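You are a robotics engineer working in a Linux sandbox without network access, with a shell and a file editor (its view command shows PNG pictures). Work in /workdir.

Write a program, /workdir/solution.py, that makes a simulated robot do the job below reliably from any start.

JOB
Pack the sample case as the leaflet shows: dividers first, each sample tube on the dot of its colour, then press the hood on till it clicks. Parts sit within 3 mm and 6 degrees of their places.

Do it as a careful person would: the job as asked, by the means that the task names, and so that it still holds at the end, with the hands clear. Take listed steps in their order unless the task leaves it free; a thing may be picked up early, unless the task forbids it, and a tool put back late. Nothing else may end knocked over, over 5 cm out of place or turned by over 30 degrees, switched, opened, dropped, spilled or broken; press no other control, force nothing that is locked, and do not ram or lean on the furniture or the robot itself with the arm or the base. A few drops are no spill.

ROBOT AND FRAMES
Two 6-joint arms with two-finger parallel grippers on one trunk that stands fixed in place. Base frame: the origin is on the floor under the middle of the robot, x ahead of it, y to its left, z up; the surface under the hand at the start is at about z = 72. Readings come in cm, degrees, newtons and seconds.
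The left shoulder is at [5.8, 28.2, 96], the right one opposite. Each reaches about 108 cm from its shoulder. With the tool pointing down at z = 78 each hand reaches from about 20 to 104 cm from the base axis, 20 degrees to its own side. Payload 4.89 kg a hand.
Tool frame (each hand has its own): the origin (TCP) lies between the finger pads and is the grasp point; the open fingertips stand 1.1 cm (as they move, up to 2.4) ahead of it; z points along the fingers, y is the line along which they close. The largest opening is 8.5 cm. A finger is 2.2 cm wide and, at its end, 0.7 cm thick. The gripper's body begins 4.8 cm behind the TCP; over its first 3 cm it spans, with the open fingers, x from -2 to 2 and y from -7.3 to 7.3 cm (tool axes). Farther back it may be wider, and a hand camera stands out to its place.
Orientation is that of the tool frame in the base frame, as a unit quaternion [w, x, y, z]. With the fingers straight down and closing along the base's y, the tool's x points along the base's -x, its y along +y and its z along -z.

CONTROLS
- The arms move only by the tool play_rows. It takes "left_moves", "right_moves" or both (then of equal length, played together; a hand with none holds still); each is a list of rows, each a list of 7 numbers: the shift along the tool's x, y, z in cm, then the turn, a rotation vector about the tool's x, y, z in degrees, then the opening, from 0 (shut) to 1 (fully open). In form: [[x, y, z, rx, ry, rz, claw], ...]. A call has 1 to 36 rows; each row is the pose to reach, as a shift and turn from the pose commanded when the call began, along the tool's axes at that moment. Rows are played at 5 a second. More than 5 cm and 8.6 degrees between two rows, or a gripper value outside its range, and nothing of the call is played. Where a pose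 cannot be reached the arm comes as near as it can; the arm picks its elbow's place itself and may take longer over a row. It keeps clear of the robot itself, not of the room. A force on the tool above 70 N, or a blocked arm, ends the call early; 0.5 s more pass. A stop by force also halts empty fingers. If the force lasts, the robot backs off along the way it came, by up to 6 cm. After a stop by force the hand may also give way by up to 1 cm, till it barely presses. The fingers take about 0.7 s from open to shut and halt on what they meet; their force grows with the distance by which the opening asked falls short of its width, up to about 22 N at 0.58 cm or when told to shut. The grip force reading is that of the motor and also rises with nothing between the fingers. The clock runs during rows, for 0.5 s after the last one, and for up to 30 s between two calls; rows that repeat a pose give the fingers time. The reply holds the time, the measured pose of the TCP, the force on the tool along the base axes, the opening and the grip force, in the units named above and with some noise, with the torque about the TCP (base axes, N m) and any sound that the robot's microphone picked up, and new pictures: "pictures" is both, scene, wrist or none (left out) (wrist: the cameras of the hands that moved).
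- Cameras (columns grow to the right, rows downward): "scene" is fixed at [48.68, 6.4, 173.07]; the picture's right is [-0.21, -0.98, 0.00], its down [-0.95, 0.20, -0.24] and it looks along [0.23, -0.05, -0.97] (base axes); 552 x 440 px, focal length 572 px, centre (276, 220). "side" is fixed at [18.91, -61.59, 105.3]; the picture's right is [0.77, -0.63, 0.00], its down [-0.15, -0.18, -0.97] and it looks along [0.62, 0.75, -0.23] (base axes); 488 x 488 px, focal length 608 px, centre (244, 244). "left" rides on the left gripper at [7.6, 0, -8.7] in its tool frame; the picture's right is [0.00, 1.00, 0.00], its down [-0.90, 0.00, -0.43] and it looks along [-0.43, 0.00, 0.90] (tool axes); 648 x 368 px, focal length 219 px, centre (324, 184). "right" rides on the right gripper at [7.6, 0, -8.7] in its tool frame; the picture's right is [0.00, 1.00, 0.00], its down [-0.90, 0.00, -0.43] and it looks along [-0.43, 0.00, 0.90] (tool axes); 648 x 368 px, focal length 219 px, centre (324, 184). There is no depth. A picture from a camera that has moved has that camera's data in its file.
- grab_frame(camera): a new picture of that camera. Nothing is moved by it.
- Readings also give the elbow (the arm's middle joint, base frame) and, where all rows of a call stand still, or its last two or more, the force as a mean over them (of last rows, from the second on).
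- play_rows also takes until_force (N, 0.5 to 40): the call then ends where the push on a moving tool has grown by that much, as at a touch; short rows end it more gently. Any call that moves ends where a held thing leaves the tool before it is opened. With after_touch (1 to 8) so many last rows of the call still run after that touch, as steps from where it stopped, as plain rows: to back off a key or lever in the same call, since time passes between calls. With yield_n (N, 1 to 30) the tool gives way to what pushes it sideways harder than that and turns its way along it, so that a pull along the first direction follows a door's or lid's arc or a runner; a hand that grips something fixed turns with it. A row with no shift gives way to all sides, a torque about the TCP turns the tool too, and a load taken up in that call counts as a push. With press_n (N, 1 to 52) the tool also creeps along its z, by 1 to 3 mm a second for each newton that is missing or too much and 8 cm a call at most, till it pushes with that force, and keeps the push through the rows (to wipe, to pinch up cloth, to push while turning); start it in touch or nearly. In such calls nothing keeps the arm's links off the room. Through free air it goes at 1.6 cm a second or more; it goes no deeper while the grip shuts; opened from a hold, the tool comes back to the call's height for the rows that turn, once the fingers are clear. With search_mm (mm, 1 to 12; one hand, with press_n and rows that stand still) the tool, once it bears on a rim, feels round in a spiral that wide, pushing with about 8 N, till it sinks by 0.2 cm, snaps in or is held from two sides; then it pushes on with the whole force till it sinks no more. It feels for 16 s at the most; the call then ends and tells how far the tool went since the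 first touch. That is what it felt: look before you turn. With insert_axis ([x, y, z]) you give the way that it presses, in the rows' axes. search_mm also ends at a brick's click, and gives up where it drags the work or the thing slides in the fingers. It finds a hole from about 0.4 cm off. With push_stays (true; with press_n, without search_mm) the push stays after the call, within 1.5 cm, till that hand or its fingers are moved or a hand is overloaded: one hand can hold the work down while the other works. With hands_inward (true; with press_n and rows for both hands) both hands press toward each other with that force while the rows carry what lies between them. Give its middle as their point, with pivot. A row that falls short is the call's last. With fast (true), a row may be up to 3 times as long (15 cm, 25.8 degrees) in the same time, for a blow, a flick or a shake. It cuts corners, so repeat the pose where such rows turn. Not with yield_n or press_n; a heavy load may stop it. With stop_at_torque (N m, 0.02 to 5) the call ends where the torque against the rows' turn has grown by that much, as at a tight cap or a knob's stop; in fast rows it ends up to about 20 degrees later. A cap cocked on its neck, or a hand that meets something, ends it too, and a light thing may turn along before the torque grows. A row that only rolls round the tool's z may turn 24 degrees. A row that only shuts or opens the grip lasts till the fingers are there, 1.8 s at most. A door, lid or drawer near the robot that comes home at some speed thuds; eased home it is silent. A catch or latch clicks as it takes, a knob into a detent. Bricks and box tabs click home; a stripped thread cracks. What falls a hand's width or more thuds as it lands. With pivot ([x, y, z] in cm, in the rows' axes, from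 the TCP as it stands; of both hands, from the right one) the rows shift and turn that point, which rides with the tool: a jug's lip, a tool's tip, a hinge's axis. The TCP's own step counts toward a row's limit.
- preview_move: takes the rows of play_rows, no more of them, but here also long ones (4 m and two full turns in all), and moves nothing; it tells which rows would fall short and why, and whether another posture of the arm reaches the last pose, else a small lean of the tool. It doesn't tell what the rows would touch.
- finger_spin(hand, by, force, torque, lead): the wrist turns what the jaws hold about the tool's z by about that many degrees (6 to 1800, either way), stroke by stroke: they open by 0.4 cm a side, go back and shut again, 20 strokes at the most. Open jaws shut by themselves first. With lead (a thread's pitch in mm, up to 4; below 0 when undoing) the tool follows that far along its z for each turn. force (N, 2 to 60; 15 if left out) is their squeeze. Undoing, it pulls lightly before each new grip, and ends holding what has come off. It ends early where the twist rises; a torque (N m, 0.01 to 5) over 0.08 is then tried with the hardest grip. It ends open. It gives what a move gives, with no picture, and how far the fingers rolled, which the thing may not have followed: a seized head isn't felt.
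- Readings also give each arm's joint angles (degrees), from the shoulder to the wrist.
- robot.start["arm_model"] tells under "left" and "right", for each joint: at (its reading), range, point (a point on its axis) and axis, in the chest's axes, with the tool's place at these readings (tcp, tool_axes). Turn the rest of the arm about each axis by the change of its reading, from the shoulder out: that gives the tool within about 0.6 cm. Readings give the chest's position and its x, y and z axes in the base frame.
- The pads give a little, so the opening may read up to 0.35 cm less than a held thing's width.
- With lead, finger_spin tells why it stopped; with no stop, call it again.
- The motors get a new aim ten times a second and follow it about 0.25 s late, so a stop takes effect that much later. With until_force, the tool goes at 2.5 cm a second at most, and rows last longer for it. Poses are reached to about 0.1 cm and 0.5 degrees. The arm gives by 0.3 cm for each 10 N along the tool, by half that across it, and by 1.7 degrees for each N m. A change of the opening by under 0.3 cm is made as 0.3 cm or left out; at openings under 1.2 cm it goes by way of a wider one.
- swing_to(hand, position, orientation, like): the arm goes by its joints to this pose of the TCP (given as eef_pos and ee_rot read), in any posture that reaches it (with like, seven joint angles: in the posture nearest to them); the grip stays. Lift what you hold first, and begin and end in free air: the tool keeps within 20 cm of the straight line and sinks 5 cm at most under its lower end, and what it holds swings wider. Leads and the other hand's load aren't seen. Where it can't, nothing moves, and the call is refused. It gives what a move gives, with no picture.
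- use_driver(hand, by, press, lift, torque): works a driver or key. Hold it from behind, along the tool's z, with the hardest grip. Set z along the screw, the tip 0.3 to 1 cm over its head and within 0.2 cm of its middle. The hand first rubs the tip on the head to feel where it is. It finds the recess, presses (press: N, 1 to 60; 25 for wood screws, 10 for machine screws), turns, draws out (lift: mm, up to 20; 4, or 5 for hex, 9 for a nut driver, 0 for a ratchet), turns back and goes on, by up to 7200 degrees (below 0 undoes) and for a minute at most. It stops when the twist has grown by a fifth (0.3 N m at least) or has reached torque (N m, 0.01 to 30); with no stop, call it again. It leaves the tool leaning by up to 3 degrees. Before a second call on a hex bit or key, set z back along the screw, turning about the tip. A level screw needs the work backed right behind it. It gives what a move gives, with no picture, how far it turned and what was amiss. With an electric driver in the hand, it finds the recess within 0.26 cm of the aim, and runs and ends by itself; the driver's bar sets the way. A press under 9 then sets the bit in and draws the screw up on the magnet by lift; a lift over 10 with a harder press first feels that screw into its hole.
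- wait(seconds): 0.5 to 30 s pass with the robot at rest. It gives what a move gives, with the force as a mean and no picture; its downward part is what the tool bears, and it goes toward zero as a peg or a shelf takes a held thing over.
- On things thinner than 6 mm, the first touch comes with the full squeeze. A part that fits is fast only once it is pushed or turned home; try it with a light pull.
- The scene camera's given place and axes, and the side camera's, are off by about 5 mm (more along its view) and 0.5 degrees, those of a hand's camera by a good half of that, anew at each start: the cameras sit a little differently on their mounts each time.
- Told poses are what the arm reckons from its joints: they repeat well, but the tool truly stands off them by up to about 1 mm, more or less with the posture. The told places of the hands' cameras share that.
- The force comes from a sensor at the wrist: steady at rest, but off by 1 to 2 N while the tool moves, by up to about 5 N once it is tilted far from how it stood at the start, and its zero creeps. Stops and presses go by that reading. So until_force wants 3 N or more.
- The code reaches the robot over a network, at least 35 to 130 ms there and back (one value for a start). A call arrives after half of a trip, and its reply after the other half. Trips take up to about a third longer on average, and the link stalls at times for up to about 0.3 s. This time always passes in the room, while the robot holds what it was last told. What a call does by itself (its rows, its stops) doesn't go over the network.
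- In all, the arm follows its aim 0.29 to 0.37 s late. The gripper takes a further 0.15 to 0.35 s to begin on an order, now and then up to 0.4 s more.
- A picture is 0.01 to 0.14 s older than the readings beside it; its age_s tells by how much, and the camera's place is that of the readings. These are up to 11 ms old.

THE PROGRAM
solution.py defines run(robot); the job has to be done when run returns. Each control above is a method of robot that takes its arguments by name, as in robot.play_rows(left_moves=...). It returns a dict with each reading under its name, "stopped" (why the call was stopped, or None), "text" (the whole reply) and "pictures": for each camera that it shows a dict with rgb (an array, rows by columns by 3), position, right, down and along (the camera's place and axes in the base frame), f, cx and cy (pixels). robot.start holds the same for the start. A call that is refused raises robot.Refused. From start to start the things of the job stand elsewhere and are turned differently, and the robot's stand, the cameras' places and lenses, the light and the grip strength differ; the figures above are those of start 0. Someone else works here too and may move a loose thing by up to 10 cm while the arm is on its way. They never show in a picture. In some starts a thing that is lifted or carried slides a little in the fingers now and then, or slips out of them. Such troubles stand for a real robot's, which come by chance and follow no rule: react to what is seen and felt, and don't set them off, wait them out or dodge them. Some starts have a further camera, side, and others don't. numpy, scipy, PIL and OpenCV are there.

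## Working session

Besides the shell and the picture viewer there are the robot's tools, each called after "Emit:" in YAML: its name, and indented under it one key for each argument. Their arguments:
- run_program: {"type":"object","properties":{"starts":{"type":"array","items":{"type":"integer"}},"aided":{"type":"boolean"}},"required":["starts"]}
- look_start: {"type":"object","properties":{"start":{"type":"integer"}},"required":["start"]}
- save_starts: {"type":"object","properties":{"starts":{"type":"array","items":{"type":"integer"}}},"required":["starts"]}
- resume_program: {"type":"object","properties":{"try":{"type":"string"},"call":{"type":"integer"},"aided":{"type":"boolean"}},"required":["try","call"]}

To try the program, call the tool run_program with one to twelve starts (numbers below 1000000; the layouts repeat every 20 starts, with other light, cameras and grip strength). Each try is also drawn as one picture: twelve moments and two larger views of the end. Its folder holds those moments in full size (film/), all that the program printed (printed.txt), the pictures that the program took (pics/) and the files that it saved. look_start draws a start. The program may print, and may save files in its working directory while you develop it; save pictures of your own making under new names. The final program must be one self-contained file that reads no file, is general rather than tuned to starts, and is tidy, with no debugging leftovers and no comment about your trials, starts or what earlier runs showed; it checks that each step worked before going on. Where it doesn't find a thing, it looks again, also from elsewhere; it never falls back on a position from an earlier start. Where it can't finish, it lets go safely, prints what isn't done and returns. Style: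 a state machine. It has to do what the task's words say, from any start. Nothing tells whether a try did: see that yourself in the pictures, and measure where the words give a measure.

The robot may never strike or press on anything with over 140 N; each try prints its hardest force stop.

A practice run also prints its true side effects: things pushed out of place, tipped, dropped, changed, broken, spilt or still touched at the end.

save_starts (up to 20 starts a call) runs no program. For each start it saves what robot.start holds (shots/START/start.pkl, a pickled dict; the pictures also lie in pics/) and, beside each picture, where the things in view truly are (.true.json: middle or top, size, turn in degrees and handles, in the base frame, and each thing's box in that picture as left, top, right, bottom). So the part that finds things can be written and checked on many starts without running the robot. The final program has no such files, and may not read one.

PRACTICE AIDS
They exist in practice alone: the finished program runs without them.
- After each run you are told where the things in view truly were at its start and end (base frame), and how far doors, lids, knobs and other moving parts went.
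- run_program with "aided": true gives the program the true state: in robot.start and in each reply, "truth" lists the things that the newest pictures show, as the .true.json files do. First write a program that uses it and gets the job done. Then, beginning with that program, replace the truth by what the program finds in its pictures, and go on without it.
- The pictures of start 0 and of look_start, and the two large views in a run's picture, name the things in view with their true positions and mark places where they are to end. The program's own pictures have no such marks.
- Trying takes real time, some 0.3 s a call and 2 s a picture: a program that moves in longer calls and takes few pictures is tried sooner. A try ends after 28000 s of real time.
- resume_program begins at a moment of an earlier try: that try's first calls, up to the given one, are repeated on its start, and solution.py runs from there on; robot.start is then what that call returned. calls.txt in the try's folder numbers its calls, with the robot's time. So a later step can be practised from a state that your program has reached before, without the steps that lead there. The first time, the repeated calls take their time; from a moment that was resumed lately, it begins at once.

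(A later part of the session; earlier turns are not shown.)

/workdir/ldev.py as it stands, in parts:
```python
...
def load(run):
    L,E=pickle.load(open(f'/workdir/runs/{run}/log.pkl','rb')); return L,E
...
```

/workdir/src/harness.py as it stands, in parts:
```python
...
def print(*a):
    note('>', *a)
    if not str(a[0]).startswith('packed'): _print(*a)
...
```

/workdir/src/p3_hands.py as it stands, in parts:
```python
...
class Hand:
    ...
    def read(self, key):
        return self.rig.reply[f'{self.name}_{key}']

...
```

```bash
cd /workdir && cat src/p2_vision.py; cat src/harness.py; cat build.py tmp/drop.py
```

```text
# ---------------------------------------------------------------- pictures

# Hue, range of saturation, tolerance and range of lightness, all against the green mat.
PAINTS = {
    'red': (-24, 0.6, 1.8, 0.05, -3, 3),
    'orange': (-57, 0.62, 1.8, 0.04, -3, 3),
    'yellow': (-81, 0.62, 1.8, 0.04, -3, 3),
    'green': (-172, 0.43, 1.0, 0.04, -3, 3),
    'blue': (117, 0.58, 1.4, 0.03, -3, 3),
    'purple': (51, 0.36, 0.9, 0.04, -3, 3),
    'black': (124, 0.2, 0.42, 0.03, -3, -0.05),
    'soot': (114, 0.03, 0.2, 0.06, -3, -0.3),
    'white': (-50, 0.0, 0.08, 0.06, 0.1, 3),
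    'grey': (118, 0.03, 0.1, 0.045, -0.9, 0.4),
    'haze': (150, 0.06, 0.11, 0.035, 0.05, 1.0),
    'wood': (-60, 0.27, 0.55, 0.04, -1, 3),
    'mat': (180, 0.2, 0.26, 0.025, -3, 3),
}
MAT_GREEN = 0.22
RANDOM = np.random.default_rng(0)


class View:
    """A hand camera's picture. `mount` is the camera's error of place, filled in by calibration."""

    def __init__(self, picture, mount, blocks=()):
        self.rgb = picture['rgb']
        self.told = move(*picture['position'])
        self.told[:3, :3] = np.transpose([picture['right'], picture['down'], picture['along']])
        self.focus = picture['f']
        self.centre = np.array([picture['cx'], picture['cy']]) - 0.5
        self.mount, self.blocks = mount, blocks
        self.maps = {}

    def camera(self):
        return self.told @ step(self.mount)

    def project(self, points, camera=None):
        local = apply(inv(self.camera() if camera is None else camera), points)
        return local[..., :2] / np.maximum(local[..., 2:], 0.5) * self.focus + self.centre

    def lookup(self, layer, pixels):
        u = np.clip(pixels[..., 0] + 0.5, 0, layer.shape[1] - 1).astype(np.intp)
        v = np.clip(pixels[..., 1] + 0.5, 0, layer.shape[0] - 1).astype(np.intp)
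        return layer[v, u]

    @cached_property
    def clear(self):
        """Where the picture isn't taken up by the grippers."""
        mask = np.zeros(self.rgb.shape[:2], np.uint8)
        mask[3:-3, 3:-3] = 1
        for block in self.blocks:
            corners = np.clip(self.project(block.corners()), -1e4, 1e4).round().astype(np.int32)
            cv2.fillConvexPoly(mask, cv2.convexHull(corners), 0)
        return mask > 0

    @cached_property
    def tones(self):
        """Lightness and two colour differences, balanced on the mat."""
        r, g, b = cv2.split(np.log(cv2.GaussianBlur(self.rgb.astype(np.float32), (0, 0), 0.7) + 10))
        tones = np.dstack([(r + g + b) / 3, r - g, b - (r + g) / 2])
        sample = tones[::3, ::3][self.clear[::3, ::3]]
        counts, reds, blues = np.histogram2d(*sample[:, 1:].T, bins=(30, 40), range=((-0.8, -0.1), (-0.45, 0.5)))
        i, j = np.unravel_index(cv2.GaussianBlur(counts, (0, 0), 1.5).argmax(), counts.shape)
        mat = np.array([0, reds[i], blues[j]])
        for _ in range(2):
            mat = np.median(sample[np.argsort(norm(sample[:, 1:] - mat[1:], axis=1))[:len(sample) // 5]], axis=0)
        return tones - (mat + (0, MAT_GREEN, 0)).astype(np.float32)

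    def paint(self, name):
        """How well each pixel matches a paint, from 0 to 1."""
        if name not in self.maps:
            hue, weak, strong, tolerance, dark, light = PAINTS[name]
            cos, sin = float(np.cos(np.radians(hue))), float(np.sin(np.radians(hue)))
            level, a, b = cv2.split(self.tones)
            along, across = a * cos + b * sin, b * cos - a * sin
            nearest = np.clip(along, weak, strong)
            off = ((along - nearest) ** 2 + across ** 2) / (tolerance + 0.11 * nearest) ** 2
            off += ((level - np.clip(level, dark, light)) / 0.15) ** 2
            self.maps[name] = np.where(self.clear, np.exp(-off / 2), 0)
        return self.maps[name]

    @cached_property
    def channels(self):
        """Red, green, blue and their least, which tells white and grey from colours."""
        return np.dstack([self.rgb, self.rgb.min(2)]).astype(np.float32)

    @cached_property
    def slopes(self):
        smooth = np.log(cv2.GaussianBlur(self.channels, (0, 0), 1.1) + 20)
        return np.stack(np.gradient(smooth, axis=(1, 0)), axis=-1)

    def outline(self, shape, pose, others=()):
        """The edge points in sight: the points, their pixels, their outward normals and signs."""
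        eye = apply(inv(pose), place(self.camera()))
        points, face, side, sign = np.split(shape.edges_from(eye), [3, 6, 9], axis=1)
        sight = unit(eye - points)
        front, flank = (face * sight).sum(1), (side * sight).sum(1)
        pixels = self.project(apply(pose, points))
        along = self.project(apply(pose, points + 0.05 * np.cross(face, side))) - pixels
        normals = unit(along[:, ::-1] * (1, -1))
        outward = self.project(apply(pose, points + 0.05 * side)) - pixels
        normals *= np.sign((normals * outward).sum(1))[:, None]
        seen = (np.maximum(front, flank) > 0.03) & (norm(along, axis=1) > 0.06)
        for offset in (-1.5, 1.5):
            seen &= self.lookup(self.clear, pixels + offset * normals)
        for block in shape.blocks * shape.opaque + [block.at(inv(pose)) for block in others]:
            seen[seen] = ~block.hides(points[seen], eye)
        return points[seen], pixels[seen], normals[seen], (sign[:, 0] * (front > 0.2))[seen]

    def trace(self, pixels, normals, signs, reach):
        """Look across each edge point for the step in the picture: how far off, and how strong."""
        offsets = np.arange(-reach - 2, reach + 2.01, 0.25)
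        profile = 0
        for aside in (-0.8, 0, 0.8):
            start = pixels + aside * normals[:, ::-1] * (1, -1)
            at = (start[:, None] + offsets[:, None] * normals[:, None]).astype(np.float32)
            profile = profile + cv2.remap(self.channels, at, None, cv2.INTER_CUBIC) / 3
        slope = 4 * gaussian_filter1d(profile, 2.4, axis=1, order=1)
        strength = np.where(signs[:, None] > 0, -slope[..., 3], norm(slope[..., :3], axis=2) / 1.7)
        strength /= profile[..., :3].mean((1, 2))[:, None] + 30
        before, here, after = strength[:, 7:-9], strength[:, 8:-8], strength[:, 9:-7]
        peaks = np.where((here >= before) & (here > after), here, 0)
        pick = np.arange(len(pixels)), (peaks * np.exp(-(offsets[8:-8] / reach) ** 2)).argmax(1)
        fine = 0.5 * (before - after)[pick] / np.minimum((before - 2 * here + after)[pick], -1e-9)
        return offsets[8:-8][pick[1]] + 0.25 * np.clip(fine, -1, 1), peaks[pick]


def paint_match(shape, poses, views):
    """How well the shape's spots match the pictures at each of the poses; 1 is a full match."""
    points = np.vstack([points for _, points, _ in shape.spots])
    points = np.c_[points, np.ones(len(points))].T.astype(np.float32)
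    parts = np.cumsum([0] + [len(points) for _, points, _ in shape.spots])
    weights = np.concatenate([np.full(len(points), weight / len(points)) for _, points, weight in shape.spots])
    on, beside = np.maximum(weights, 0), np.maximum(-weights, 0)
    scores = []
    for batch in np.array_split(poses, 1 + len(poses) // 4000):
        score, seen = 0, 0
        for view in views:
            local = (inv(view.camera())[:3] @ batch).astype(np.float32) @ points
            pixels = local[:, :2] * (view.focus / np.maximum(local[:, 2:], 0.5))
            pixels = pixels.transpose(0, 2, 1) + view.centre.astype(np.float32)
            for (name, _, weight), first, last in zip(shape.spots, parts, parts[1:]):
                score = score + weight * view.lookup(view.paint(name), pixels[:, first:last]).mean(1)
            clear = view.lookup(view.clear, pixels)
            share = clear @ on / on.sum()
            score, seen = score - 0.3 * share * (~clear @ beside), seen + share
        scores.append(score / on.sum() / (0.8 * np.maximum(seen, 1) + 0.2 * len(views)))
    return np.concatenate(scores)


def edge_match(outlines, poses, views):
    score, count = 0, 20
    for view, (points, _, normals, signs) in zip(views, outlines):
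        spots = points @ poses[:, :3, :3].transpose(0, 2, 1) + poses[:, None, :3, 3]
        slopes = view.lookup(view.slopes, view.project(spots))
        slope = slopes[..., 0] * normals[:, :1] + slopes[..., 1] * normals[:, 1:]
        strength = np.where(signs > 0, -slope[..., 3], norm(slope[..., :3], axis=2) / 1.7)
        score = score + (strength / (abs(strength) + 0.05)).sum(1)
        count += len(points)
    return score / count


def climb(shape, pose, views, spread, others=(), rounds=(1, 0.7, 0.45, 0.25, 0.15)):
    """Improve a rough pose by trying many around it."""
    for shrink in rounds:
        outlines = [view.outline(shape, pose, others) for view in views]
        outlines = [[values[::2] for values in outline] for outline in outlines]
        tries = RANDOM.normal(size=(220, 6)) * spread * shrink
        tries[0] = 0
        poses = pose @ step(tries)
        scores = paint_match(shape, poses, views) + 1.5 * edge_match(outlines, poses, views)
        pose = pose @ step(tries[np.argsort(-scores)[:4]].mean(0))
    return pose


def edge_marks(shape, pose, views, reach, others=()):
    """For each view, the shape's points, where their edges lie in the picture, and weighted normals."""
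    marks = []
    for view in views:
        points, pixels, normals, signs = view.outline(shape, pose, others)
        if len(points):
            offset, strength = view.trace(pixels, normals, signs, reach)
            weight = np.sqrt(np.clip((strength - 0.012) / 0.06, 0, 1))
            marks.append((view, points, pixels + offset[:, None] * normals, normals * weight[:, None]))
    return marks


def agreement(shape, pose, views, others=()):
    """The share of the shape's edges that the pictures bear out, each picture given a little slack."""
    agree, count = 0, 0
    slack = grid(*[np.linspace(-1.2, 1.2, 7)] * 2)
    for view in views:
        points, pixels, normals, signs = view.outline(shape, pose, others)
        if len(points):
            offset, strength = view.trace(pixels, normals, signs, 2.5)
            agree += ((abs(offset - slack @ normals.T) < 0.8) & (strength > 0.015)).sum(1).max()
            count += len(points)
    return agree / max(count, 30)


def misfit(marks, pose, cameras):
    """How many pixels each of the shape's points lies beside its edge in the picture."""
    return np.concatenate([((view.project(apply(pose, points), camera) - pixels) * normals).sum(1)
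                           for (view, points, pixels, normals), camera in zip(marks, cameras)] + [[]])


def solve(errors_at, values, softness, pull, rounds=4):
    """Least squares that discounts errors beyond `softness` and pulls the values toward zero."""
    units = np.eye(len(values))
    for _ in range(rounds):
        errors = errors_at(values)
        slopes = np.array([errors_at(values + 1e-3 * axis) - errors for axis in units]) / 1e-3
        weighted = slopes / (1 + (errors / softness) ** 2)
        values = values - np.linalg.solve(weighted @ slopes.T + pull * units, weighted @ errors + pull * values)
    return values


def fit(shape, pose, views, spread, others=()):
    """Lay the shape's edges on those in the pictures; `spread` tells how freely it may shift and turn."""
    scale = np.diag(spread)[np.flatnonzero(spread)]
    values = np.zeros(len(scale))
    for reach, softness in ((3, 1.5), (2, 0.6), (1.5, 0.4)):
        marks = edge_marks(shape, pose @ step(values @ scale), views, reach, others)
        cameras = [view.camera() for view, *_ in marks]
        values = solve(lambda v: misfit(marks, pose @ step(v @ scale), cameras), values, softness, 1.0)
    return pose @ step(values @ scale)


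class Sighting:
    """A pose of a thing, with how well its edges and its paint agree with the pictures."""

    def __init__(self, shape, pose, views, spread, others=()):
        self.shape, self.pose = shape, fit(shape, pose, views, spread, others)
        self.edges = agreement(shape, self.pose, views, others)
        self.paint = paint_match(shape, self.pose[None], views)[0]
        self.score = self.edges + self.paint


def search(shape, seeds, views, spread, others=(), count=3):
    """The sightings of a shape near the best of the seed poses, the best first."""
    scores = paint_match(shape, seeds, views)
    middle = np.mean([points.mean(0) for _, points, weight in shape.spots if weight > 0], axis=0)
    places = seeds[:, :3, :3] @ middle + seeds[:, :3, 3]
    least, found = 0.55 * scores.max(), []
    while len(found) < count and scores.max() >= max(least, 0.05):
        best = scores.argmax()
        pose = climb(shape, seeds[best], views, spread, others)
        found.append(Sighting(shape, pose, views, spread, others))
        alike = (seeds[:, :3, :3] * seeds[best, :3, :3]).sum((1, 2)) > 2.6
        scores[(norm(places - places[best], axis=1) < 1.8) & alike] = -1
    return sorted(found, key=lambda sighting: -sighting.score)


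def seeds_around(centre, radius, spacing, yaws, z=TABLE):
    """Level poses on a grid around a point."""
    ticks = np.arange(-(radius // spacing), radius // spacing + 1) * spacing
    spots = np.stack(np.meshgrid(ticks, ticks), axis=-1).reshape(-1, 2)
    spots = spots[norm(spots, axis=1) <= radius] + centre[:2]
    poses = np.repeat(np.array([flat(0, 0, yaw, z) for yaw in yaws], np.float32), len(spots), axis=0)
    poses[:, :2, 3] = np.tile(spots, (len(yaws), 1))
    return poses


def painted_points(paint, views, centre, radius, count=900):
    """The points over the table, around a centre, that have a paint in all the pictures."""
    spots = seeds_around(centre, radius, 0.5, [0])[:, :3, 3]
    points = np.vstack([spots + height * UP for height in np.arange(0.15, 12, 0.6)])
    match, seen = 0, 0
    for view in views:
        pixels = view.project(points)
        match = match + view.lookup(cv2.GaussianBlur(view.paint(paint), (0, 0), 1.5), pixels)
        seen = seen + view.lookup(view.clear, pixels)
    scores = match / np.maximum(seen + 0.3, 2.3)
    best = np.argsort(-scores)[:count]
    return points[best[scores[best] >= 0.55 * scores.max()]]


def calibrate(shape, poses, views):
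    """Find a camera's error of place from pictures of one thing, given its seeming pose in each.

    Gives the thing's true pose and the share of its edges that agree in the worst picture.
    """
    mount = views[0].mount
    scale = np.array([0.5, 0.5, 0.5, 0.6, 0.6, 0.6])
    start = flat(*place(poses[0])[:2], bearing(poses[0][:, 0]))
    values = np.r_[mount / scale, np.zeros(4)]

    def thing(v):
        return start @ step([v[6], v[7], 0.1 * v[8], 0, 0, 3 * v[9]])

    for softness in (2.0, 0.4, 0.25):
        marks = [mark for pose, view in zip(poses, views) for mark in edge_marks(shape, pose, [view], 1.5)]
        values = solve(lambda v: misfit(marks, thing(v), [view.told @ step(v[:6] * scale) for view, *_ in marks]),
                       values, softness, 0.5, rounds=8)
        mount[:] = values[:6] * scale
        poses = [thing(values)] * len(views)
    return poses[0], min(agreement(shape, poses[0], [view]) for view in views)




# ================================================================ DEV HARNESS (not in the final program)
import sys, pickle, time, traceback, copy
np.set_printoptions(precision=2, suppress=True, linewidth=170)
LOG = []; EVENTS = []; NOTES = []; JOB = [None]; STATE = ['']; CALLS = [0]
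def note(*a):
    NOTES.append(' '.join(str(x) for x in a))
def _truth(r):
    T = r.get('truth')
    return None if T is None else (T['things'] if isinstance(T, dict) else T)
_view = Hand.view
def view(self, picture):
    v = _view(self, picture); j = JOB[0]; r = LASTR[0]
    v.index = len(LOG)
    LOG.append(dict(pic={**picture, 'rgb': cv2.imencode('.png', picture['rgb'])[1]}, hand=self.name, T=self.pose, gap=self.gap, To=self.other.pose, gapo=self.other.gap,
                    mount=self.mount.copy(), truth=_truth(r), state=STATE[0], part=j.part.name if j.part else None, call=CALLS[0]))
    return v
Hand.view = view
LASTR = [None]
class Spy:
    def __init__(s, robot): s.robot = robot; s.start = robot.start; s.Refused = robot.Refused
    def __getattr__(s, n):
        def f(**k):
            r = getattr(s.robot, n)(**k); LASTR[0] = r; CALLS[0] += 1
            extra = [l for l in r['text'].split('\n') if l and not l.startswith(('time', 'left_', 'right_', 'chest', 'right joints', 'left joints'))] if n == 'play_rows' else []
            if n == 'play_rows':
                h = 'left' if 'left_moves' in k else 'right'
                if extra or r['stopped'] or 'press_n' in k:
                    note('   #%d' % CALLS[0], h[0], np.array(r[h + '_eef_pos']), 'F', r[h + '_contact_force'], 'T', r[h + '_ft_torque'], 'gap', r[h + '_finger_gap'], (r['stopped'] or '').replace('the force on the tool changed by as much as', 'force')[:60], [e[:150] for e in extra if e[:20] not in (r['stopped'] or '')])
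            return r
        return f
def _near(name, pose, part):
    want = {'Divider': 'divider', 'Tube': 'sample tube', 'Hood': 'case hood'}[type(part).__name__] if part else 'sample case'
    mid = part.middle(pose) if part else apply(pose, 1.55 * UP)
    T = [t for l in LOG[-2:] for t in (l['truth'] or []) if t['name'].endswith(want)]
    if not T: return ''
    t = min(T[::-1], key=lambda t: round(norm(mid - t['centre']), 1))
    return 'err%s tilt %.1f/%s' % (mid - t['centre'], tilt(pose), t['tilt'])
_S = Sighting.__init__
SIGHT = []
def _sinit(s, *a, **k): _S(s, *a, **k); SIGHT.append('%.2f+%.2f' % (s.edges, s.paint))
Sighting.__init__ = _sinit
def _wrap(cls, name, after):
    old = getattr(cls, name)
    def new(self, *a, **k):
        n = len(SIGHT); out = old(self, *a, **k); after(self, out, a, ' '.join(SIGHT[n:][:7]).replace('0.', '.')); return out
    setattr(cls, name, new)
def _ix(views): return [v.index for v in views]
_wrap(World, 'find_case', lambda w, o, a, s: (note('  case', _ix(a[0]), o if o is None else round(o, 2), s, _near('', w.case, None) if o is not None else ''), EVENTS.append(('case', _ix(a[0]), w.case, [p.name for p in w.parts if p.packed]))))
_wrap(World, 'find', lambda w, o, a, s: (note('  find', a[0].name, _ix(a[1]), o, s, (_near('', a[0].pose, a[0]) + (' LOOSE' if a[0].shape is a[0].loose else '')) if o else ''), EVENTS.append(('loose' if a[0].shape is a[0].loose else 'find', _ix(a[1]), a[0].pose if o else None, a[0].name))))
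_wrap(World, 'refine', lambda w, o, a, s: (note('  refine', a[0].name, _ix(a[1]), o, s, _near('', a[0].pose, a[0])), EVENTS.append(('loose' if a[0].shape is a[0].loose else 'refine', _ix(a[1]), a[0].pose, a[0].name))))
_wrap(World, 'confirm', lambda w, o, a, s: note('  confirm', o, between(w.case @ a[0].seat, a[0].pose)))
_wrap(World, 'fallen', lambda w, o, a, s: note('  fallen', ' '.join('%.2f+%.2f' % (x.edges, x.paint) for x in o)))
_m = Job.see_hold
def see_hold(j, views):
    g = j.grip; o = _m(j, views)
    note('  hold', _ix(views), ' '.join(SIGHT[-2:]), 'slid', between(inv(g.pose), inv(j.grip.pose)), _near('', j.part.pose, j.part))
    EVENTS.append(('loose', _ix(views), j.part.pose, j.part.name)); return o
Job.see_hold = see_hold
_ch = Job.check_hold
def check_hold(j):
    _ch(j)
    if sys._getframe(1).f_code.co_name == 'lower': note('  height', round(j.height(), 2))
Job.check_hold = check_hold
_sv = Job.side_view
def side_view(j, p):
    t = _sv(j, p); d = unit(apply(t, LENS)[:2] - p[:2]); note('  side az %.0f off %.0f' % (bearing(d), np.degrees(np.arccos(min(1, abs(d @ j.hand.pose[:2, 1])))))); return t
Job.side_view = side_view
_pg = plan_grasp
def plan_grasp(*a):
    t = time.process_time(); o = _pg(*a)
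    note('  plan', o.hand and (o.hand.name, 'cost %.1f slant %.0f width %.1f' % (o.cost, 180 - tilt(o.pose @ o.grip.pose), o.grip.width), o.grip.final), 'cpu %.1f' % (time.process_time() - t)); return o
CAL = []
_cal = calibrate
def calibrate(*a):
    o = _cal(*a); CAL.append((round(o[1], 2), _near('', o[0], None))); return o
SNAP = {}
for st in State:
    if hasattr(Job, st.name.lower()):
        def mk(n, old):
            def new(j):
                STATE[0] = n; w = j.world
                SNAP[CALLS[0]] = dict(state=n, case=w.case, rack=w.rack, parts={p.name: (p.pose, p.packed, p.inspected, p.shape is p.loose) for p in w.parts}, part=j.part.name if j.part else None,
                                      hand=j.rig.hands.index(j.hand) if j.hand else None, grip=j.grip and tuple(j.grip), origin=j.origin, clicked=j.rig.clicked, mounts=[h.mount.copy() for h in j.rig.hands],
                                      aims=[h.aim for h in j.rig.hands], openings=[h.opening for h in j.rig.hands], uncal=len(j.uncalibrated))
                note(n.upper(), j.part.name if j.part else '', j.hand.name if j.hand else '', '#%d' % CALLS[0], 't=%.0f' % j.rig.reply['time'])
                try: return old(j)
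                except Trouble as t: note('TROUBLE', t); raise
                finally:
                    if n == 'calibrate': note('  mounts', j.rig.hands[0].mount, j.rig.hands[1].mount, ' '.join(SIGHT[-8:]), CAL[-1:])
            return new
        setattr(Job, st.name.lower(), mk(st.name.lower(), getattr(Job, st.name.lower())))
_print = print
def print(*a):
    note('>', *a)
    if not str(a[0]).startswith('packed'): _print(*a)
def restore(j, s):
    w = j.world; w.case, w.rack = s['case'], s['rack']
    if isinstance(s['parts'], list): s['part'] = None if s['part'] is None else w.parts[s['part']].name; s['parts'] = {p.name: x for p, x in zip(w.parts, s['parts'])}
    w.parts[:] = [p for p in w.parts if p.name in s['parts']]
    for p, (pose, packed, ins, loose) in zip(w.parts, s['parts'].values()): p.pose, p.packed, p.inspected, p.shape = pose, packed, ins, p.loose if loose else p.standing
    j.part = {p.name: p for p in w.parts}.get(s['part']); j.hand = None if s['hand'] is None else j.rig.hands[s['hand']]
    j.grip, j.origin, j.rig.clicked = s['grip'] and Grip(*s['grip']), s['origin'], s['clicked']; j.uncalibrated = j.rig.hands[2 - s['uncal']:]
    for h, m, a, o in zip(j.rig.hands, s['mounts'], s['aims'], s['openings']): h.mount[:] = m; h.aim = a; h.opening = o
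    first = [getattr(j, s['state'])]; real = j.calibrate
    j.calibrate = lambda: first.pop()() if first else real()
def run(robot):
    t0 = time.process_time(); j = JOB[0] = Job(Spy(robot)); LASTR[0] = robot.start
    if RESUME: restore(j, RESUME); CALLS[0] = RESUME['call']
    try:
        EXTRA(j); j.run()
    except Exception: _print(traceback.format_exc()[-1200:]); note(traceback.format_exc())
    finally:
        _print('calls', CALLS[0], 'pics', len(LOG), 'cpu %.0f' % (time.process_time() - t0), 't %.0f' % j.rig.reply['time'])
        pickle.dump((LOG, EVENTS), open('log.pkl', 'wb')); pickle.dump(SNAP, open('snap.pkl', 'wb')); open('notes.txt', 'w').write('\n'.join(NOTES))
RESUME = None
def EXTRA(j): pass
"""build.py [final] | [resume RUN CALL] [extra FILE]"""
import sys,glob,pickle,ast
a=sys.argv[1:]
s=''.join(open(f).read() for f in sorted(glob.glob('/workdir/src/p[0-9]_*.py')))
if 'final' not in a:
    s+=open('/workdir/src/harness.py').read()
    if 'resume' in a:
        i=a.index('resume'); S=pickle.load(open(f'/workdir/runs/{a[i+1]}/snap.pkl','rb'))[int(a[i+2])]; S['call']=int(a[i+2])
        s+=f'RESUME = pickle.loads({pickle.dumps(S)!r})\n'; print('resume at',S['state'])
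    if 'extra' in a: s+=open(a[a.index('extra')+1]).read()
ast.parse(s); open('/workdir/solution.py','w').write(s); print(len(s.split('\n')),'lines')
PATIENCE = 5
DROP = ['long divider', 'third short divider', 'red tube', 'blue tube', 'orange tube', 'green tube', 'white tube', 'hood']
def EXTRA(j):
    rng = np.random.default_rng(int(abs(j.rig.reply['right_eef_pos'][0]) * 100) + len(DROP)); todo = list(DROP)
    carry0, give0 = j.carry, j.give_up
    def carry():
        if j.part.name not in todo: return carry0()
        todo.remove(j.part.name); hand = j.hand; u = rng.uniform(0, 0.85)
        if u < 0.3: hand.go(raised(hand.aim, 2 + 20 * u), pace=1.5); nxt = raised(hand.aim, 3)
        else:
            j.lift(); seat = plan_seat(j.world, j.part, hand, j.grip).pose
            a = hand.aim; way = between(a, raised(seat @ j.grip.pose, CLEAR_HEIGHT - seat[2, 3])); f = ((u - 0.3) / 0.7) ** 1.5
            hand.go(a @ step(way * f), pace=3); nxt = hand.aim @ step(way * min(1 - f, 6 / norm(way[:3]), 20 / (norm(way[3:]) + 1e-6)))
        note('FORCED DROP', j.part.name, 'u %.2f' % u, place(hand.aim))
        try: hand.go(nxt, opening=min(j.grip.width + 0.5, 8.5), pace=1.5)
        finally: hand.grip(0)
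        raise Trouble('forced drop')
    def give_up():
        out = give0()
        if j.part is None or j.part is j.world.hood: return out
        print('SKIP', j.part.name); j.world.parts.remove(j.part); j.setbacks = 0; j.part = None
        return State.CHOOSE
    j.carry, j.give_up = carry, give_up
```

```bash
cd /workdir && python - <<'E'
import pickle,numpy as np
np.set_printoptions(precision=2,suppress=True)
s=pickle.load(open('shots/0/start.pkl','rb'))
for h in ('left','right'):
    m=s['arm_model'][h]
    for k,v in m.items(): print(h,k,np.array(v).round(2).tolist())
E
ls runs | tail -12; cat nn.sh; grep -n "blocked\|leant\|robot's body" runs/018_start113/notes.txt | cut -c1-420 | head -12
```

```text
left at [0.79, 9.45, 0.0, 98.48, 107.98, 89.97, 0.79]
left range [[-170.0, 170.0], [-95.0, 112.0], [0.0, 0.0], [2.0, 164.0], [-66.0, 273.0], [-170.0, 170.0], [-175.0, 175.0]]
left point [[6.0, 42.0, 0.0], [5.81, 28.2, 0.0], [5.81, 28.2, 0.0], [12.97, 41.2, 41.92], [50.26, 40.69, 29.85], [50.09, 27.99, 29.85], [60.09, 27.84, 19.86]]
left axis [[0.0, 0.0, -1.0], [0.01, 1.0, 0.0], [0.0, 0.0, 0.0], [0.01, 1.0, 0.0], [-0.01, -1.0, 0.0], [1.0, -0.01, 0.0], [-0.0, 0.0, 1.0]]
014_start109
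015_start109
016_start1
016_start15
016_start17
016_start5
017_start110
017_start111
017_start112
018_start113
018_start114
018_start116
#!/bin/bash
# nn.sh RUN PART : notes from the forced drop of PART till it is packed/skipped
awk -v p="$2" '$0 ~ "FORCED DROP "p {f=1} f&&($0 ~ "> packed the "p || $0 ~ /GIVE_UP/ || (n>3 && $0 ~ /^INSERT/)){print; exit} f{n++; print}' /workdir/runs/$1/notes.txt | grep -v -e '^> ' -e '^RECOVER' -e '^  case' -e '^  side' | sed -e 's/ stopped in row.*//' -e 's/True //' | cut -c1-${3:-175}
244:   #266 l [71.02  2.05 83.22] F [-1.5, 1.1, -3.8] T [-0.15, -0.42, -0.26] gap 1.6 stopped in row 2 (left hand): the arm was blocked (forearm o ['the left forearm leant on something, up to 26 N', 'stops so far: 1']
245:TROUBLE the left hand did not get there: stopped in row 2 (left hand): the arm was blocked (forearm on something outside); the commanded pose is now the measured one
246:> insert red tube: the left hand did not get there: stopped in row 2 (left hand): the arm was blocked (forearm on something outside); the commanded pose is now the measured one
248:   #267 r [ 44.   -50.07  99.92] F [-0.1, 0.5, 0.0] T [-0.08, -0.01, -0.02] gap 0.0  ['the left forearm leant on something, up to 11 N', 'stops so far: 1']
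249:   #268 l [70.99  2.08 88.95] F [-1.0, 0.7, -5.0] T [-0.14, -0.57, -0.21] gap 1.6  ['the left forearm leant on something, up to 6 N', 'stops so far: 1']
251:   #270 l [90.97 19.65 83.3 ] F [-1.1, 0.3, -4.1] T [-0.1, -0.49, -0.15] gap 1.6 stopped in row 14 (left hand): the arm was blocked; the comm ['the left forearm leant on something, up to 20 N', 'stops so far: 2']
381:   #340 l [70.46 -6.24 83.82] F [-1.6, 0.8, -4.0] T [-0.24, -0.44, -0.17] gap 1.6  ['the left forearm leant on something, up to 37 N', 'hardest press of base, trunk or arm so far: 37 N', 'stops so far: 2']
382:   #341 l [70.47 -6.23 83.83] F [-1.6, 0.8, -3.9] T [-0.24, -0.44, -0.18] gap 1.6  ['the left forearm leant on something, up to 37 N', 'hardest press of base, trunk or arm so far: 37 N', 'stops so far: 2']
385:   #343 l [70.47 -6.3  83.76] F [-1.0, 1.5, -4.1] T [-0.29, -0.42, -0.25] gap 1.6  ['the left forearm leant on something, up to 57 N', 'hardest press of base, trunk or arm so far: 56 N', 'stops so far: 2']
386:   #344 l [70.63 -6.42 84.03] F [-1.4, 1.0, -4.3] T [-0.27, -0.47, -0.2] gap 1.6 stopped in row 5 (left hand): the arm was blocked (forearm o ['the left forearm leant on something, up to 82 N', 'hardest press of base, trunk or arm so far: 81 N', 'stops so far: 3']
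388:   #345 l [70.65 -6.46 84.06] F [-1.5, 2.0, -4.3] T [-0.31, -0.47, -0.33] gap 1.6  ['the left forearm leant on something, up to 30 N', 'hardest press of base, trunk or arm so far: 81 N', 'stops so far: 3']
389:   #346 l [70.73 -6.49 84.3 ] F [-1.6, 1.5, -4.4] T [-0.3, -0.5, -0.26] gap 1.6 stopped in row 8 (left hand): the arm was blocked (forearm o ['the left forearm leant on something, up to 68 N', 'hardest press of base, trunk or arm so far: 81 N', 'stops so far: 4']Traceback (most recent call last):
  File "<stdin>", line 6, in <module>
numpy._core._exceptions._UFuncOutputCastingError: Cannot cast ufunc 'multiply' output from dtype('float64') to dtype('bool') with casting rule 'same_kind'
```

```bash
cd /workdir; cat ldev.py; cat summ2.py
```

```text
exec(open('/workdir/vdev.py').read())
for f in sorted(glob.glob('/workdir/src/p[3-9]_*.py')): exec(open(f).read())
def load(run):
    L,E=pickle.load(open(f'/workdir/runs/{run}/log.pkl','rb')); return L,E
def lview(l,mount=None):
    pic={**l['pic'],'rgb':cv2.imdecode(l['pic']['rgb'],1)}
    return View(pic,l['mount'].copy() if mount is None else mount,[b.at(l['T']) for b in finger_blocks(l['gap'])]+hand_blocks(l['To'],l['gapo']))
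PARTS={p.name:p for p in packing_list()}
def show(run,ids,z=3,crop=(200,150),cols=3,path='/workdir/tmp/a.png',kinds=None):
    L,E=load(run); ims=[]
    for i in ids:
        v=lview(L[i]); items=[]
        for k,ix,pose,x in E:
            if i in ix and pose is not None and (kinds is None or k in kinds):
                items.append((case_shape([n.split()[0] for n in x]) if k=='case' else PARTS[x].loose if k in('measure','loose') else PARTS[x].standing,pose))
        im=draw(v,items,z,crop if items else None) if items or not crop else cv2.resize(v.rgb,(int(crop[0]*z),int(crop[0]*z*368/648)))
        cv2.putText(im,str(i),(5,20),0,.7,(255,255,0),2); ims.append(im)
    sheet(ims,cols,path)
import sys,glob,re
import numpy as np
for d in sorted(glob.glob(f'/workdir/runs/{sys.argv[1]}*')):
    try: N=open(d+'/notes.txt').read().split('\n')
    except Exception: continue
    hs=[];part='';catch=[];conf=[];hold=[];cases=[];ref=[];snap=''
    for l in N:
        m=re.match(r'([A-Z_]+) (.*?) (left|right) #',l)
        if m: part=m[2].replace(' divider','').replace(' tube','').replace(' short','')
        if l.startswith('  height') and float(l.split()[1])>.25: catch.append(part+':'+l.split()[1])
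        if l.startswith('  confirm'):
            v=np.array(l[l.index('[')+1:l.index(']')].split(),float); conf.append((round(float(np.linalg.norm(v[:3])),2),round(float(np.linalg.norm(v[3:])),1),part,l.split()[1]))
        if l.startswith('  hold'):
            e=max(float(x) for x in re.findall(r'(\d\.\d\d)\+',l)); v=np.array(l[l.index('slid [')+6:].split(']')[0].split(),float); hold.append((e,part,round(float(np.linalg.norm(v[:3])),2),round(float(np.linalg.norm(v[3:])),1)))
        if l.startswith('  case'):
            m=re.search(r'\] (\S+) (\d?\.\d\d)\+(-?\d?\.\d\d)',l); cases.append((float(m[2]),float(m[3]),part))
        if l.startswith('  refine'):
            m=re.search(r'(True|False) (\d?\.\d\d)\+(-?\d?\.\d\d)',l)
            if m[1]=='True': ref.append((float(m[2]),float(m[3]),l.split('[')[0][9:].strip()))
        if 'heard' in l and 'snap' in l: snap=re.search(r'F (\[.*?\])',l)[1]
    print(d.split('/')[-1],N[-1][:40],'snap',snap,'catch',' '.join(catch))
    if len(sys.argv)>2: print('   confirm',max(conf,default=0),max(conf,key=lambda c:c[1],default=0),[c for c in conf if c[3]!='True'],'hold',min(hold,default=0),max(hold,key=lambda h:h[2],default=0),'case',min(cases,default=0),'refine',min(ref,default=0),min(ref,key=lambda r:r[1],default=0))
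```

```bash
cd /workdir && python - <<'E'
import pickle,numpy as np
np.set_printoptions(precision=2,suppress=True)
s=pickle.load(open('shots/0/start.pkl','rb'))
for h in ('left','right'):
    m=s['arm_model'][h]
    for k,v in m.items(): print(h,k,v)
E
sed -n 228,256p runs/018_start113/notes.txt | cut -c1-230 | grep -v "^>"; grep -n "" runs/018_start113/calls.txt | sed -n 262,272p | cut -c1-200
```

```text
left at [0.79, 9.45, 0.0, 98.48, 107.98, 89.97, 0.79]
left range [[-170.0, 170.0], [-95.0, 112.0], [0.0, 0.0], [2.0, 164.0], [-66.0, 273.0], [-170.0, 170.0], [-175.0, 175.0]]
left point [[6.0, 42.0, 0.0], [5.81, 28.2, 0.0], [5.81, 28.2, 0.0], [12.97, 41.2, 41.92], [50.26, 40.69, 29.85], [50.09, 27.99, 29.85], [60.09, 27.84, 19.86]]
left axis [[0.0, 0.0, -1.0], [0.0139, 0.9999, 0.0], [0.0, 0.0, 0.0], [0.0139, 0.9999, 0.0], [-0.0139, -0.9999, 0.0], [0.9999, -0.0139, 0.0007], [-0.0007, 0.0005, 1.0]]
left slides [False, False, False, False, False, False, False]
left tcp [60.1, 27.84, 5.65]
left tool_axes [[-1.0, 0.0001, -0.0007], [0.0001, 1.0, -0.0005], [0.0007, -0.0005, -1.0]]
right at [9.11, 21.6, 0.0, 81.41, 103.1, 90.03, 9.13]
right range [[-170.0, 170.0], [-95.0, 112.0], [0.0, 0.0], [2.0, 164.0], [-66.0, 273.0], [-170.0, 170.0], [-175.0, 175.0]]
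right point [[6.0, -42.0, 0.0], [3.81, -28.37, 0.0], [3.81, -28.37, 0.0], [21.34, -38.83, 39.52], [59.05, -32.78, 30.69], [57.04, -20.24, 30.69], [66.93, -18.66, 20.71]]
right axis [[0.0, 0.0, 1.0], [-0.1584, 0.9874, 0.0], [0.0, 0.0, 0.0], [-0.1584, 0.9874, 0.0], [0.1584, -0.9874, 0.0], [-0.9874, -0.1584, -0.0017], [0.0018, -0.0003, -1.0]]
right slides [False, False, False, False, False, False, False]
right tcp [66.95, -18.66, 6.51]
right tool_axes [[-1.0, 0.0002, -0.0018], [0.0002, 1.0, -0.0003], [0.0018, -0.0003, -1.0]]
  find red tube [110, 111, 112] True .43+.39 .44+.39 .44+.27 .52+.14 .83+.79 .50+.59 .43+.54 err[ 0.11  0.02 -0.01] tilt 89.7/90 LOOSE
LOCATE red tube left #247 t=638
  plan ('left', 'cost 15.3 slant 25 width 1.6', True) cpu 0.2
  fallen 0.81+0.84 0.80+0.84 0.57+0.74 0.81+0.84 0.60+0.26 0.66+0.42 0.79+0.82 0.61+0.25 0.66+0.43 0.57+0.73 0.55+0.43 0.59+0.40 0.81+0.84 0.81+0.83 0.58+0.73
  find red tube [113, 114, 115] True .45+.42 .48+.30 .32+.26 .77+.83 .53+.71 .41+.53 .78+.83 err[ 0.1   0.05 -0.01] tilt 89.1/90 LOOSE
PICK red tube left #250 t=655
  plan ('left', 'cost 15.2 slant 24 width 1.6', True) cpu 0.2
  refine red tube [116] True .90+.87 err[ 0.09  0.04 -0.28] tilt 88.5/90
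CARRY red tube left #255 t=673
  case [117] 0.04 .97+.04 .35+.05 .14+.04 .20+.04 err[-0.    0.04  0.05] tilt 0.0/0
INSERT red tube left #257 t=679
  side az -100 off 6
  case [118, 119] 0.09 .92+.26 .92+.26 err[ 0.04 -0.04  0.05] tilt 0.0/0
  hold [118, 119] 0.61+0.48 0.62+0.44 slid [-0.2   0.03 -0.    0.94 -1.04  0.02] err[ 0.03 -0.05  0.03] tilt 1.2/1
  case [120, 121] 0.02 .90+.18 .69+.27 .88+.18 err[ 0.03 -0.03  0.05] tilt 0.0/0
  hold [120, 121] 0.75+0.49 0.77+0.48 slid [-0.18  0.03 -0.05  0.01  1.43  0.56] err[-0.01  0.06 -0.01] tilt 1.3/2
   #266 l [71.02  2.05 83.22] F [-1.5, 1.1, -3.8] T [-0.15, -0.42, -0.26] gap 1.6 stopped in row 2 (left hand): the arm was blocked (forearm o ['the left forearm leant on something, up to 26 N', 'stops so far: 1']
TROUBLE the left hand did not get there: stopped in row 2 (left hand): the arm was blocked (forearm on something outside); the commanded pose is now the measured one
GIVE_UP red tube left #266 t=694
   #267 r [ 44.   -50.07  99.92] F [-0.1, 0.5, 0.0] T [-0.08, -0.01, -0.02] gap 0.0  ['the left forearm leant on something, up to 11 N', 'stops so far: 1']
   #268 l [70.99  2.08 88.95] F [-1.0, 0.7, -5.0] T [-0.14, -0.57, -0.21] gap 1.6  ['the left forearm leant on something, up to 6 N', 'stops so far: 1']
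   #269 l [90.95 19.67 88.92] F [-1.8, 0.5, -4.5] T [-0.12, -0.57, -0.17] gap 1.6  ['stops so far: 1']
   #270 l [90.97 19.65 83.3 ] F [-1.1, 0.3, -4.1] T [-0.1, -0.49, -0.15] gap 1.6 stopped in row 14 (left hand): the arm was blocked; the comm ['the left forearm leant on something, up to 20 N', 'stops so far: 2']
   #271 l [90.98 19.66 83.3 ] F [-1.0, 0.5, -4.1] T [-0.1, -0.51, -0.15] gap 2.84  ['stops so far: 2']
   #272 l [90.99 19.66 87.56] F [-1.0, 0.9, -4.4] T [-0.12, -0.53, -0.25] gap 2.84  ['stops so far: 2']
CHOOSE  left #272 t=708
LOCATE yellow tube left #272 t=708
262:262 688.2 s play_rows
263:263 690.7 s play_rows
264:264 691.9 s play_rows
265:265 692.0 s grab_frame
266:266 694.1 s play_rows
267:267 698.0 s play_rows
268:268 699.5 s play_rows
269:269 702.0 s play_rows
270:270 705.3 s play_rows
271:271 707.2 s play_rows
272:272 708.4 s play_rows
```

```bash
cd /workdir && ls runs/018_start113 runs/018_start113/film; python - <<'E'
exec(open('ldev.py').read())
np.set_printoptions(precision=2,suppress=True)
L,E=load('018_start113')
for i in (116,117,118,120):
    print(i,L[i]['hand'],L[i]['call']); print(L[i]['T'])
E
```

```text
runs/018_start113:
calls.txt
film
film.png
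log.pkl
notes.txt
pics
printed.txt
snap.pkl
solution.py

runs/018_start113/film:
00_0s.png
01_39s.png
02_64s.png
03_126s.png
04_172s.png
05_240s.png
06_299s.png
07_427s.png
08_543s.png
09_762s.png
10_891s.png
11_1005s.png
116 left 252
[[-0.13 -0.99 -0.07 91.15]
 [-0.9   0.15 -0.41 20.9 ]
 [ 0.41  0.01 -0.91 77.7 ]
 [ 0.    0.    0.    1.  ]]
117 left 257
[[-0.43  0.07  0.9  70.56]
 [ 0.03  1.   -0.06  2.11]
 [-0.9   0.   -0.43 88.88]
 [ 0.    0.    0.    1.  ]]
118 left 260
[[-0.43  0.08  0.9  70.61]
 [ 0.03  1.   -0.07  2.04]
 [-0.9  -0.   -0.43 87.04]
 [ 0.    0.    0.    1.  ]]
120 left 264
[[-0.44  0.07  0.9  71.02]
 [ 0.02  1.   -0.07  2.06]
 [-0.9  -0.01 -0.44 83.16]
 [ 0.    0.    0.    1.  ]]
```

```bash
cd /workdir && cat > solution.py <<'E'
def run(robot):
    s = robot.start
    r = robot.wait(seconds=0.5)
    print(r['text'])
E
```

```text
(no output)
```

Emit:
resume_program:
  try: "018_start113"
  call: 266

```text
start 113: the program ran to its end; ended at 695 s after 1 calls; force stops 0; side effects: tube red is still touched; tube white is still touched; picture: runs/019_start113/film.png
truly, at the start (base frame, cm): sample case middle [69.4, -0.1, 73.5], turned -94.0 degrees; long divider middle [65.9, -16.7, 73.7], turned 9.0 degrees; short divider middle [67.3, -25.6, 73.7], turned 9.0 degrees; short divider middle [66.8, -22.7, 73.7], turned 9.0 degrees; short divider middle [66.3, -19.7, 73.7], turned 9.0 degrees; sample tube middle [69.2, 12.9, 75.3], turned 12.0 degrees; sample tube middle [77.3, 17.1, 75.3], turned 77.0 degrees; sample tube middle [77.1, 23.2, 75.3], turned 159.0 degrees; sample tube middle [54.8, 28.2, 75.3], turned -14.0 degrees; sample tube middle [46.7, 6.4, 75.3], turned -138.0 degrees; sample tube middle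 [55.9, 10.8, 75.3], turned -125.0 degrees; sample tube middle [71.1, 21.7, 75.3], turned -78.0 degrees; sample tube middle [63.6, 21.4, 75.3], turned 103.0 degrees; case hood middle [82.1, -0.5, 76.1], turned -95.0 degrees; divider rack middle [66.6, -21.2, 72.6], turned 9.0 degrees; thumb nut middle [67.0, 30.7, 72.8], turned 0.0 degrees
truly, at the end (base frame, cm): sample case middle [69.5, 0.0, 73.5], turned -94.0 degrees; long divider middle [69.5, 0.0, 73.7], turned -94.0 degrees; short divider middle [69.8, 4.2, 73.7], turned -4.0 degrees; short divider middle [69.5, 0.0, 73.7], turned -4.0 degrees; short divider middle [69.2, -4.2, 73.7], turned 175.0 degrees; sample tube middle [72.0, 6.1, 75.8], turned 8.0 degrees; sample tube middle [71.7, 1.9, 79.1], turned 162.0 degrees; sample tube middle [77.1, 23.5, 75.3], turned 162.0 degrees; sample tube middle [54.8, 28.2, 75.3], turned -14.0 degrees; sample tube middle [46.7, 6.3, 75.3], turned -138.0 degrees; sample tube middle [55.9, 10.8, 75.3], turned -125.0 degrees; sample tube middle [71.1, 21.7, 75.3], turned -78.0 degrees; sample tube middle [63.6, 21.4, 75.3], turned 103.0 degrees; case hood middle [82.1, -0.5, 76.1], turned -95.0 degrees; divider rack middle [66.6, -21.2, 72.6], turned 9.0 degrees; magnifying glass middle [93.5, -32.8, 72.9], turned -70.0 degrees
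time: 695.1
left_eef_pos: [71.02, 2.05, 83.26]
left_ee_rot: [0.534, 0.028, 0.845, -0.026]
left_contact_force: [-1.3, 0.6, -4.3]
left_mean force: [-1.32, 0.59, -4.19]
left_ft_torque: [-0.14, -0.48, -0.19]
left_finger_gap: 1.6
left_grip_force: 31.6
left_joint angles: [28.0, 55.2, 0.0, 99.8, 217.7, 110.8, 11.3]
left_elbow: [36.51, 24.99, 120.32]
right_eef_pos: [74.4, -17.01, 84.48]
right_ee_rot: [-0.069, 0.068, 0.979, 0.18]
right_contact_force: [0.1, 0.9, 0.2]
right_mean force: [0.23, 1.04, 0.25]
right_ft_torque: [-0.15, 0.01, -0.01]
right_finger_gap: 0.0
right_grip_force: 25.8
right_joint angles: [2.3, 41.3, 0.0, 79.4, 114.7, 68.5, 9.1]
right_elbow: [34.01, -40.21, 127.9]
the left forearm leant on something, up to 7 N
chest position: [0.01, -0.02, 96.0]
chest axes: [[1.0, 0.0, 0.0001], [0.0, 1.0, 0.0], [-0.0001, 0.0, 1.0]]
stops so far: 1
```

```bash
cd /workdir && python - <<'E'
import json,glob,collections
H={}
for f in glob.glob('shots/*/pics/*scene*.true.json')+glob.glob('shots/*/*scene*.true.json'):
    T=json.load(open(f)); T=T['things'] if isinstance(T,dict) else T
    for t in T:
        c=t.get('centre'); s=t.get('size')
        if c and s: H[t['name']]=max(H.get(t['name'],0),round(c[2]+s[2]/2-72,1))
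print(sorted(H.items(),key=lambda x:-x[1]))
E
for r in runs/01[4678]_*; do grep -E "^(PICK|HAND_OVER|CARRY|TROUBLE|> packed|  plan|FORCED)" $r/notes.txt | awk -v r=$r '/^PICK/{p=$2" "$3; g=""; s=1; next} /^  plan/&&s==1{g=$0; s=2; next} s==2&&/^HAND_OVER/{ho=1} s==2&&(/^TROUBLE/||/^> packed/||/^FORCED/){ if (g ~ /False/ || g ~ /cost (1[0-9]|[2-9][0-9])\./) print substr(r,6), p, substr(g,9,52), (ho?"HO":""), substr($0,1,50); s=0; ho=0}'; done
```

```text
[('case hood', 8.2), ('sample tube', 6.6), ('sample case', 3.0), ('long divider', 3.0), ('short divider', 3.0), ('loose plunger', 2.5), ('thumb nut', 1.6), ('small spring', 1.5), ('divider rack', 1.2), ('plunger board', 0.8)]
014_start106 first short 'right', 'cost 27.5 slant 1 width 2.5', False) cpu 0  TROUBLE the fingers met something
014_start106 first short 'right', 'cost 27.5 slant 2 width 8.0', False) cpu 0 HO > packed the first short divider
016_start17 red tube 'left', 'cost 35.5 slant 1 width 3.6', False) cpu 6.  TROUBLE it is no longer there
017_start110 black tube 'left', 'cost 35.1 slant 46 width 3.6', False) cpu 1  TROUBLE it is no longer there
017_start110 black tube 'left', 'cost 29.0 slant 20 width 3.6', False) cpu 0 HO TROUBLE the fingers missed it
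017_start110 yellow tube 'left', 'cost 22.2 slant 7 width 3.6', False) cpu 0. HO TROUBLE the fingers missed it
017_start111 long divider 'right', 'cost 22.8 slant 0 width 2.5', False) cpu 0  TROUBLE the fingers met something
017_start111 second short 'right', 'cost 22.7 slant 21 width 2.5', False) cpu  HO > packed the second short divider
017_start111 yellow tube 'left', 'cost 27.1 slant 8 width 3.6', False) cpu 0.  TROUBLE something is in the way
017_start111 yellow tube 'left', 'cost 20.6 slant 1 width 3.6', False) cpu 0. HO > packed the yellow tube
017_start111 green tube 'left', 'cost 20.7 slant 2 width 3.6', False) cpu 0. HO > packed the green tube
017_start112 second short 'left', 'cost 27.1 slant 0 width 8.0', False) cpu 0. HO > packed the second short divider
017_start112 yellow tube 'left', 'cost 19.1 slant 26 width 1.6', True) cpu 0.  TROUBLE something is in the way
017_start112 purple tube 'right', 'cost 22.3 slant 17 width 3.6', False) cpu  HO > packed the purple tube
017_start112 orange tube 'left', 'cost 21.7 slant 6 width 3.6', False) cpu 0.  TROUBLE it is no longer there
017_start112 orange tube 'left', 'cost 11.6 slant 29 width 1.6', True) cpu 0.  TROUBLE it is no longer there
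017_start112 green tube 'left', 'cost 20.6 slant 1 width 3.6', False) cpu 0. HO > packed the green tube
018_start113 long divider 'right', 'cost 22.3 slant 19 width 2.5', False) cpu  HO > packed the long divider
018_start113 third short 'right', 'cost 34.3 slant 38 width 8.0', False) cpu  HO > packed the third short divider
018_start113 red tube 'left', 'cost 11.3 slant 34 width 1.6', True) cpu 0.  TROUBLE the fingers met something
018_start113 red tube 'left', 'cost 14.1 slant 45 width 1.6', True) cpu 0.  TROUBLE the fingers met something
018_start113 red tube 'left', 'cost 15.2 slant 24 width 1.6', True) cpu 0.  TROUBLE the left hand did not get there: stopped i
018_start113 blue tube 'left', 'cost 21.8 slant 1 width 3.6', False) cpu 0. HO TROUBLE it slipped out of the fingers
018_start114 third short 'right', 'cost 33.1 slant 34 width 8.0', False) cpu   TROUBLE the fingers met something
018_start114 third short 'right', 'cost 39.1 slant 34 width 8.0', False) cpu   TROUBLE the fingers met something
018_start114 third short 'right', 'cost 44.8 slant 34 width 8.0', False) cpu   TROUBLE the fingers met something
018_start114 third short 'right', 'cost 51.9 slant 34 width 8.0', False) cpu   TROUBLE the fingers met something
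018_start114 blue tube 'right', 'cost 10.6 slant 25 width 1.6', True) cpu 0  > packed the blue tube
018_start114 green tube 'left', 'cost 37.0 slant 14 width 3.6', False) cpu 1  TROUBLE it is no longer there
018_start114 green tube 'left', 'cost 35.5 slant 15 width 3.6', False) cpu 1  TROUBLE it is no longer there
018_start114 green tube 'left', 'cost 36.5 slant 15 width 3.6', False) cpu 1  TROUBLE it is no longer there
018_start116 long divider 'right', 'cost 22.9 slant 0 width 2.5', False) cpu 0 HO > packed the long divider
018_start116 green tube 'left', 'cost 10.2 slant 35 width 1.6', True) cpu 0.  TROUBLE something is in the way
018_start116 green tube 'left', 'cost 10.2 slant 35 width 1.6', True) cpu 0.  TROUBLE something is in the way
```

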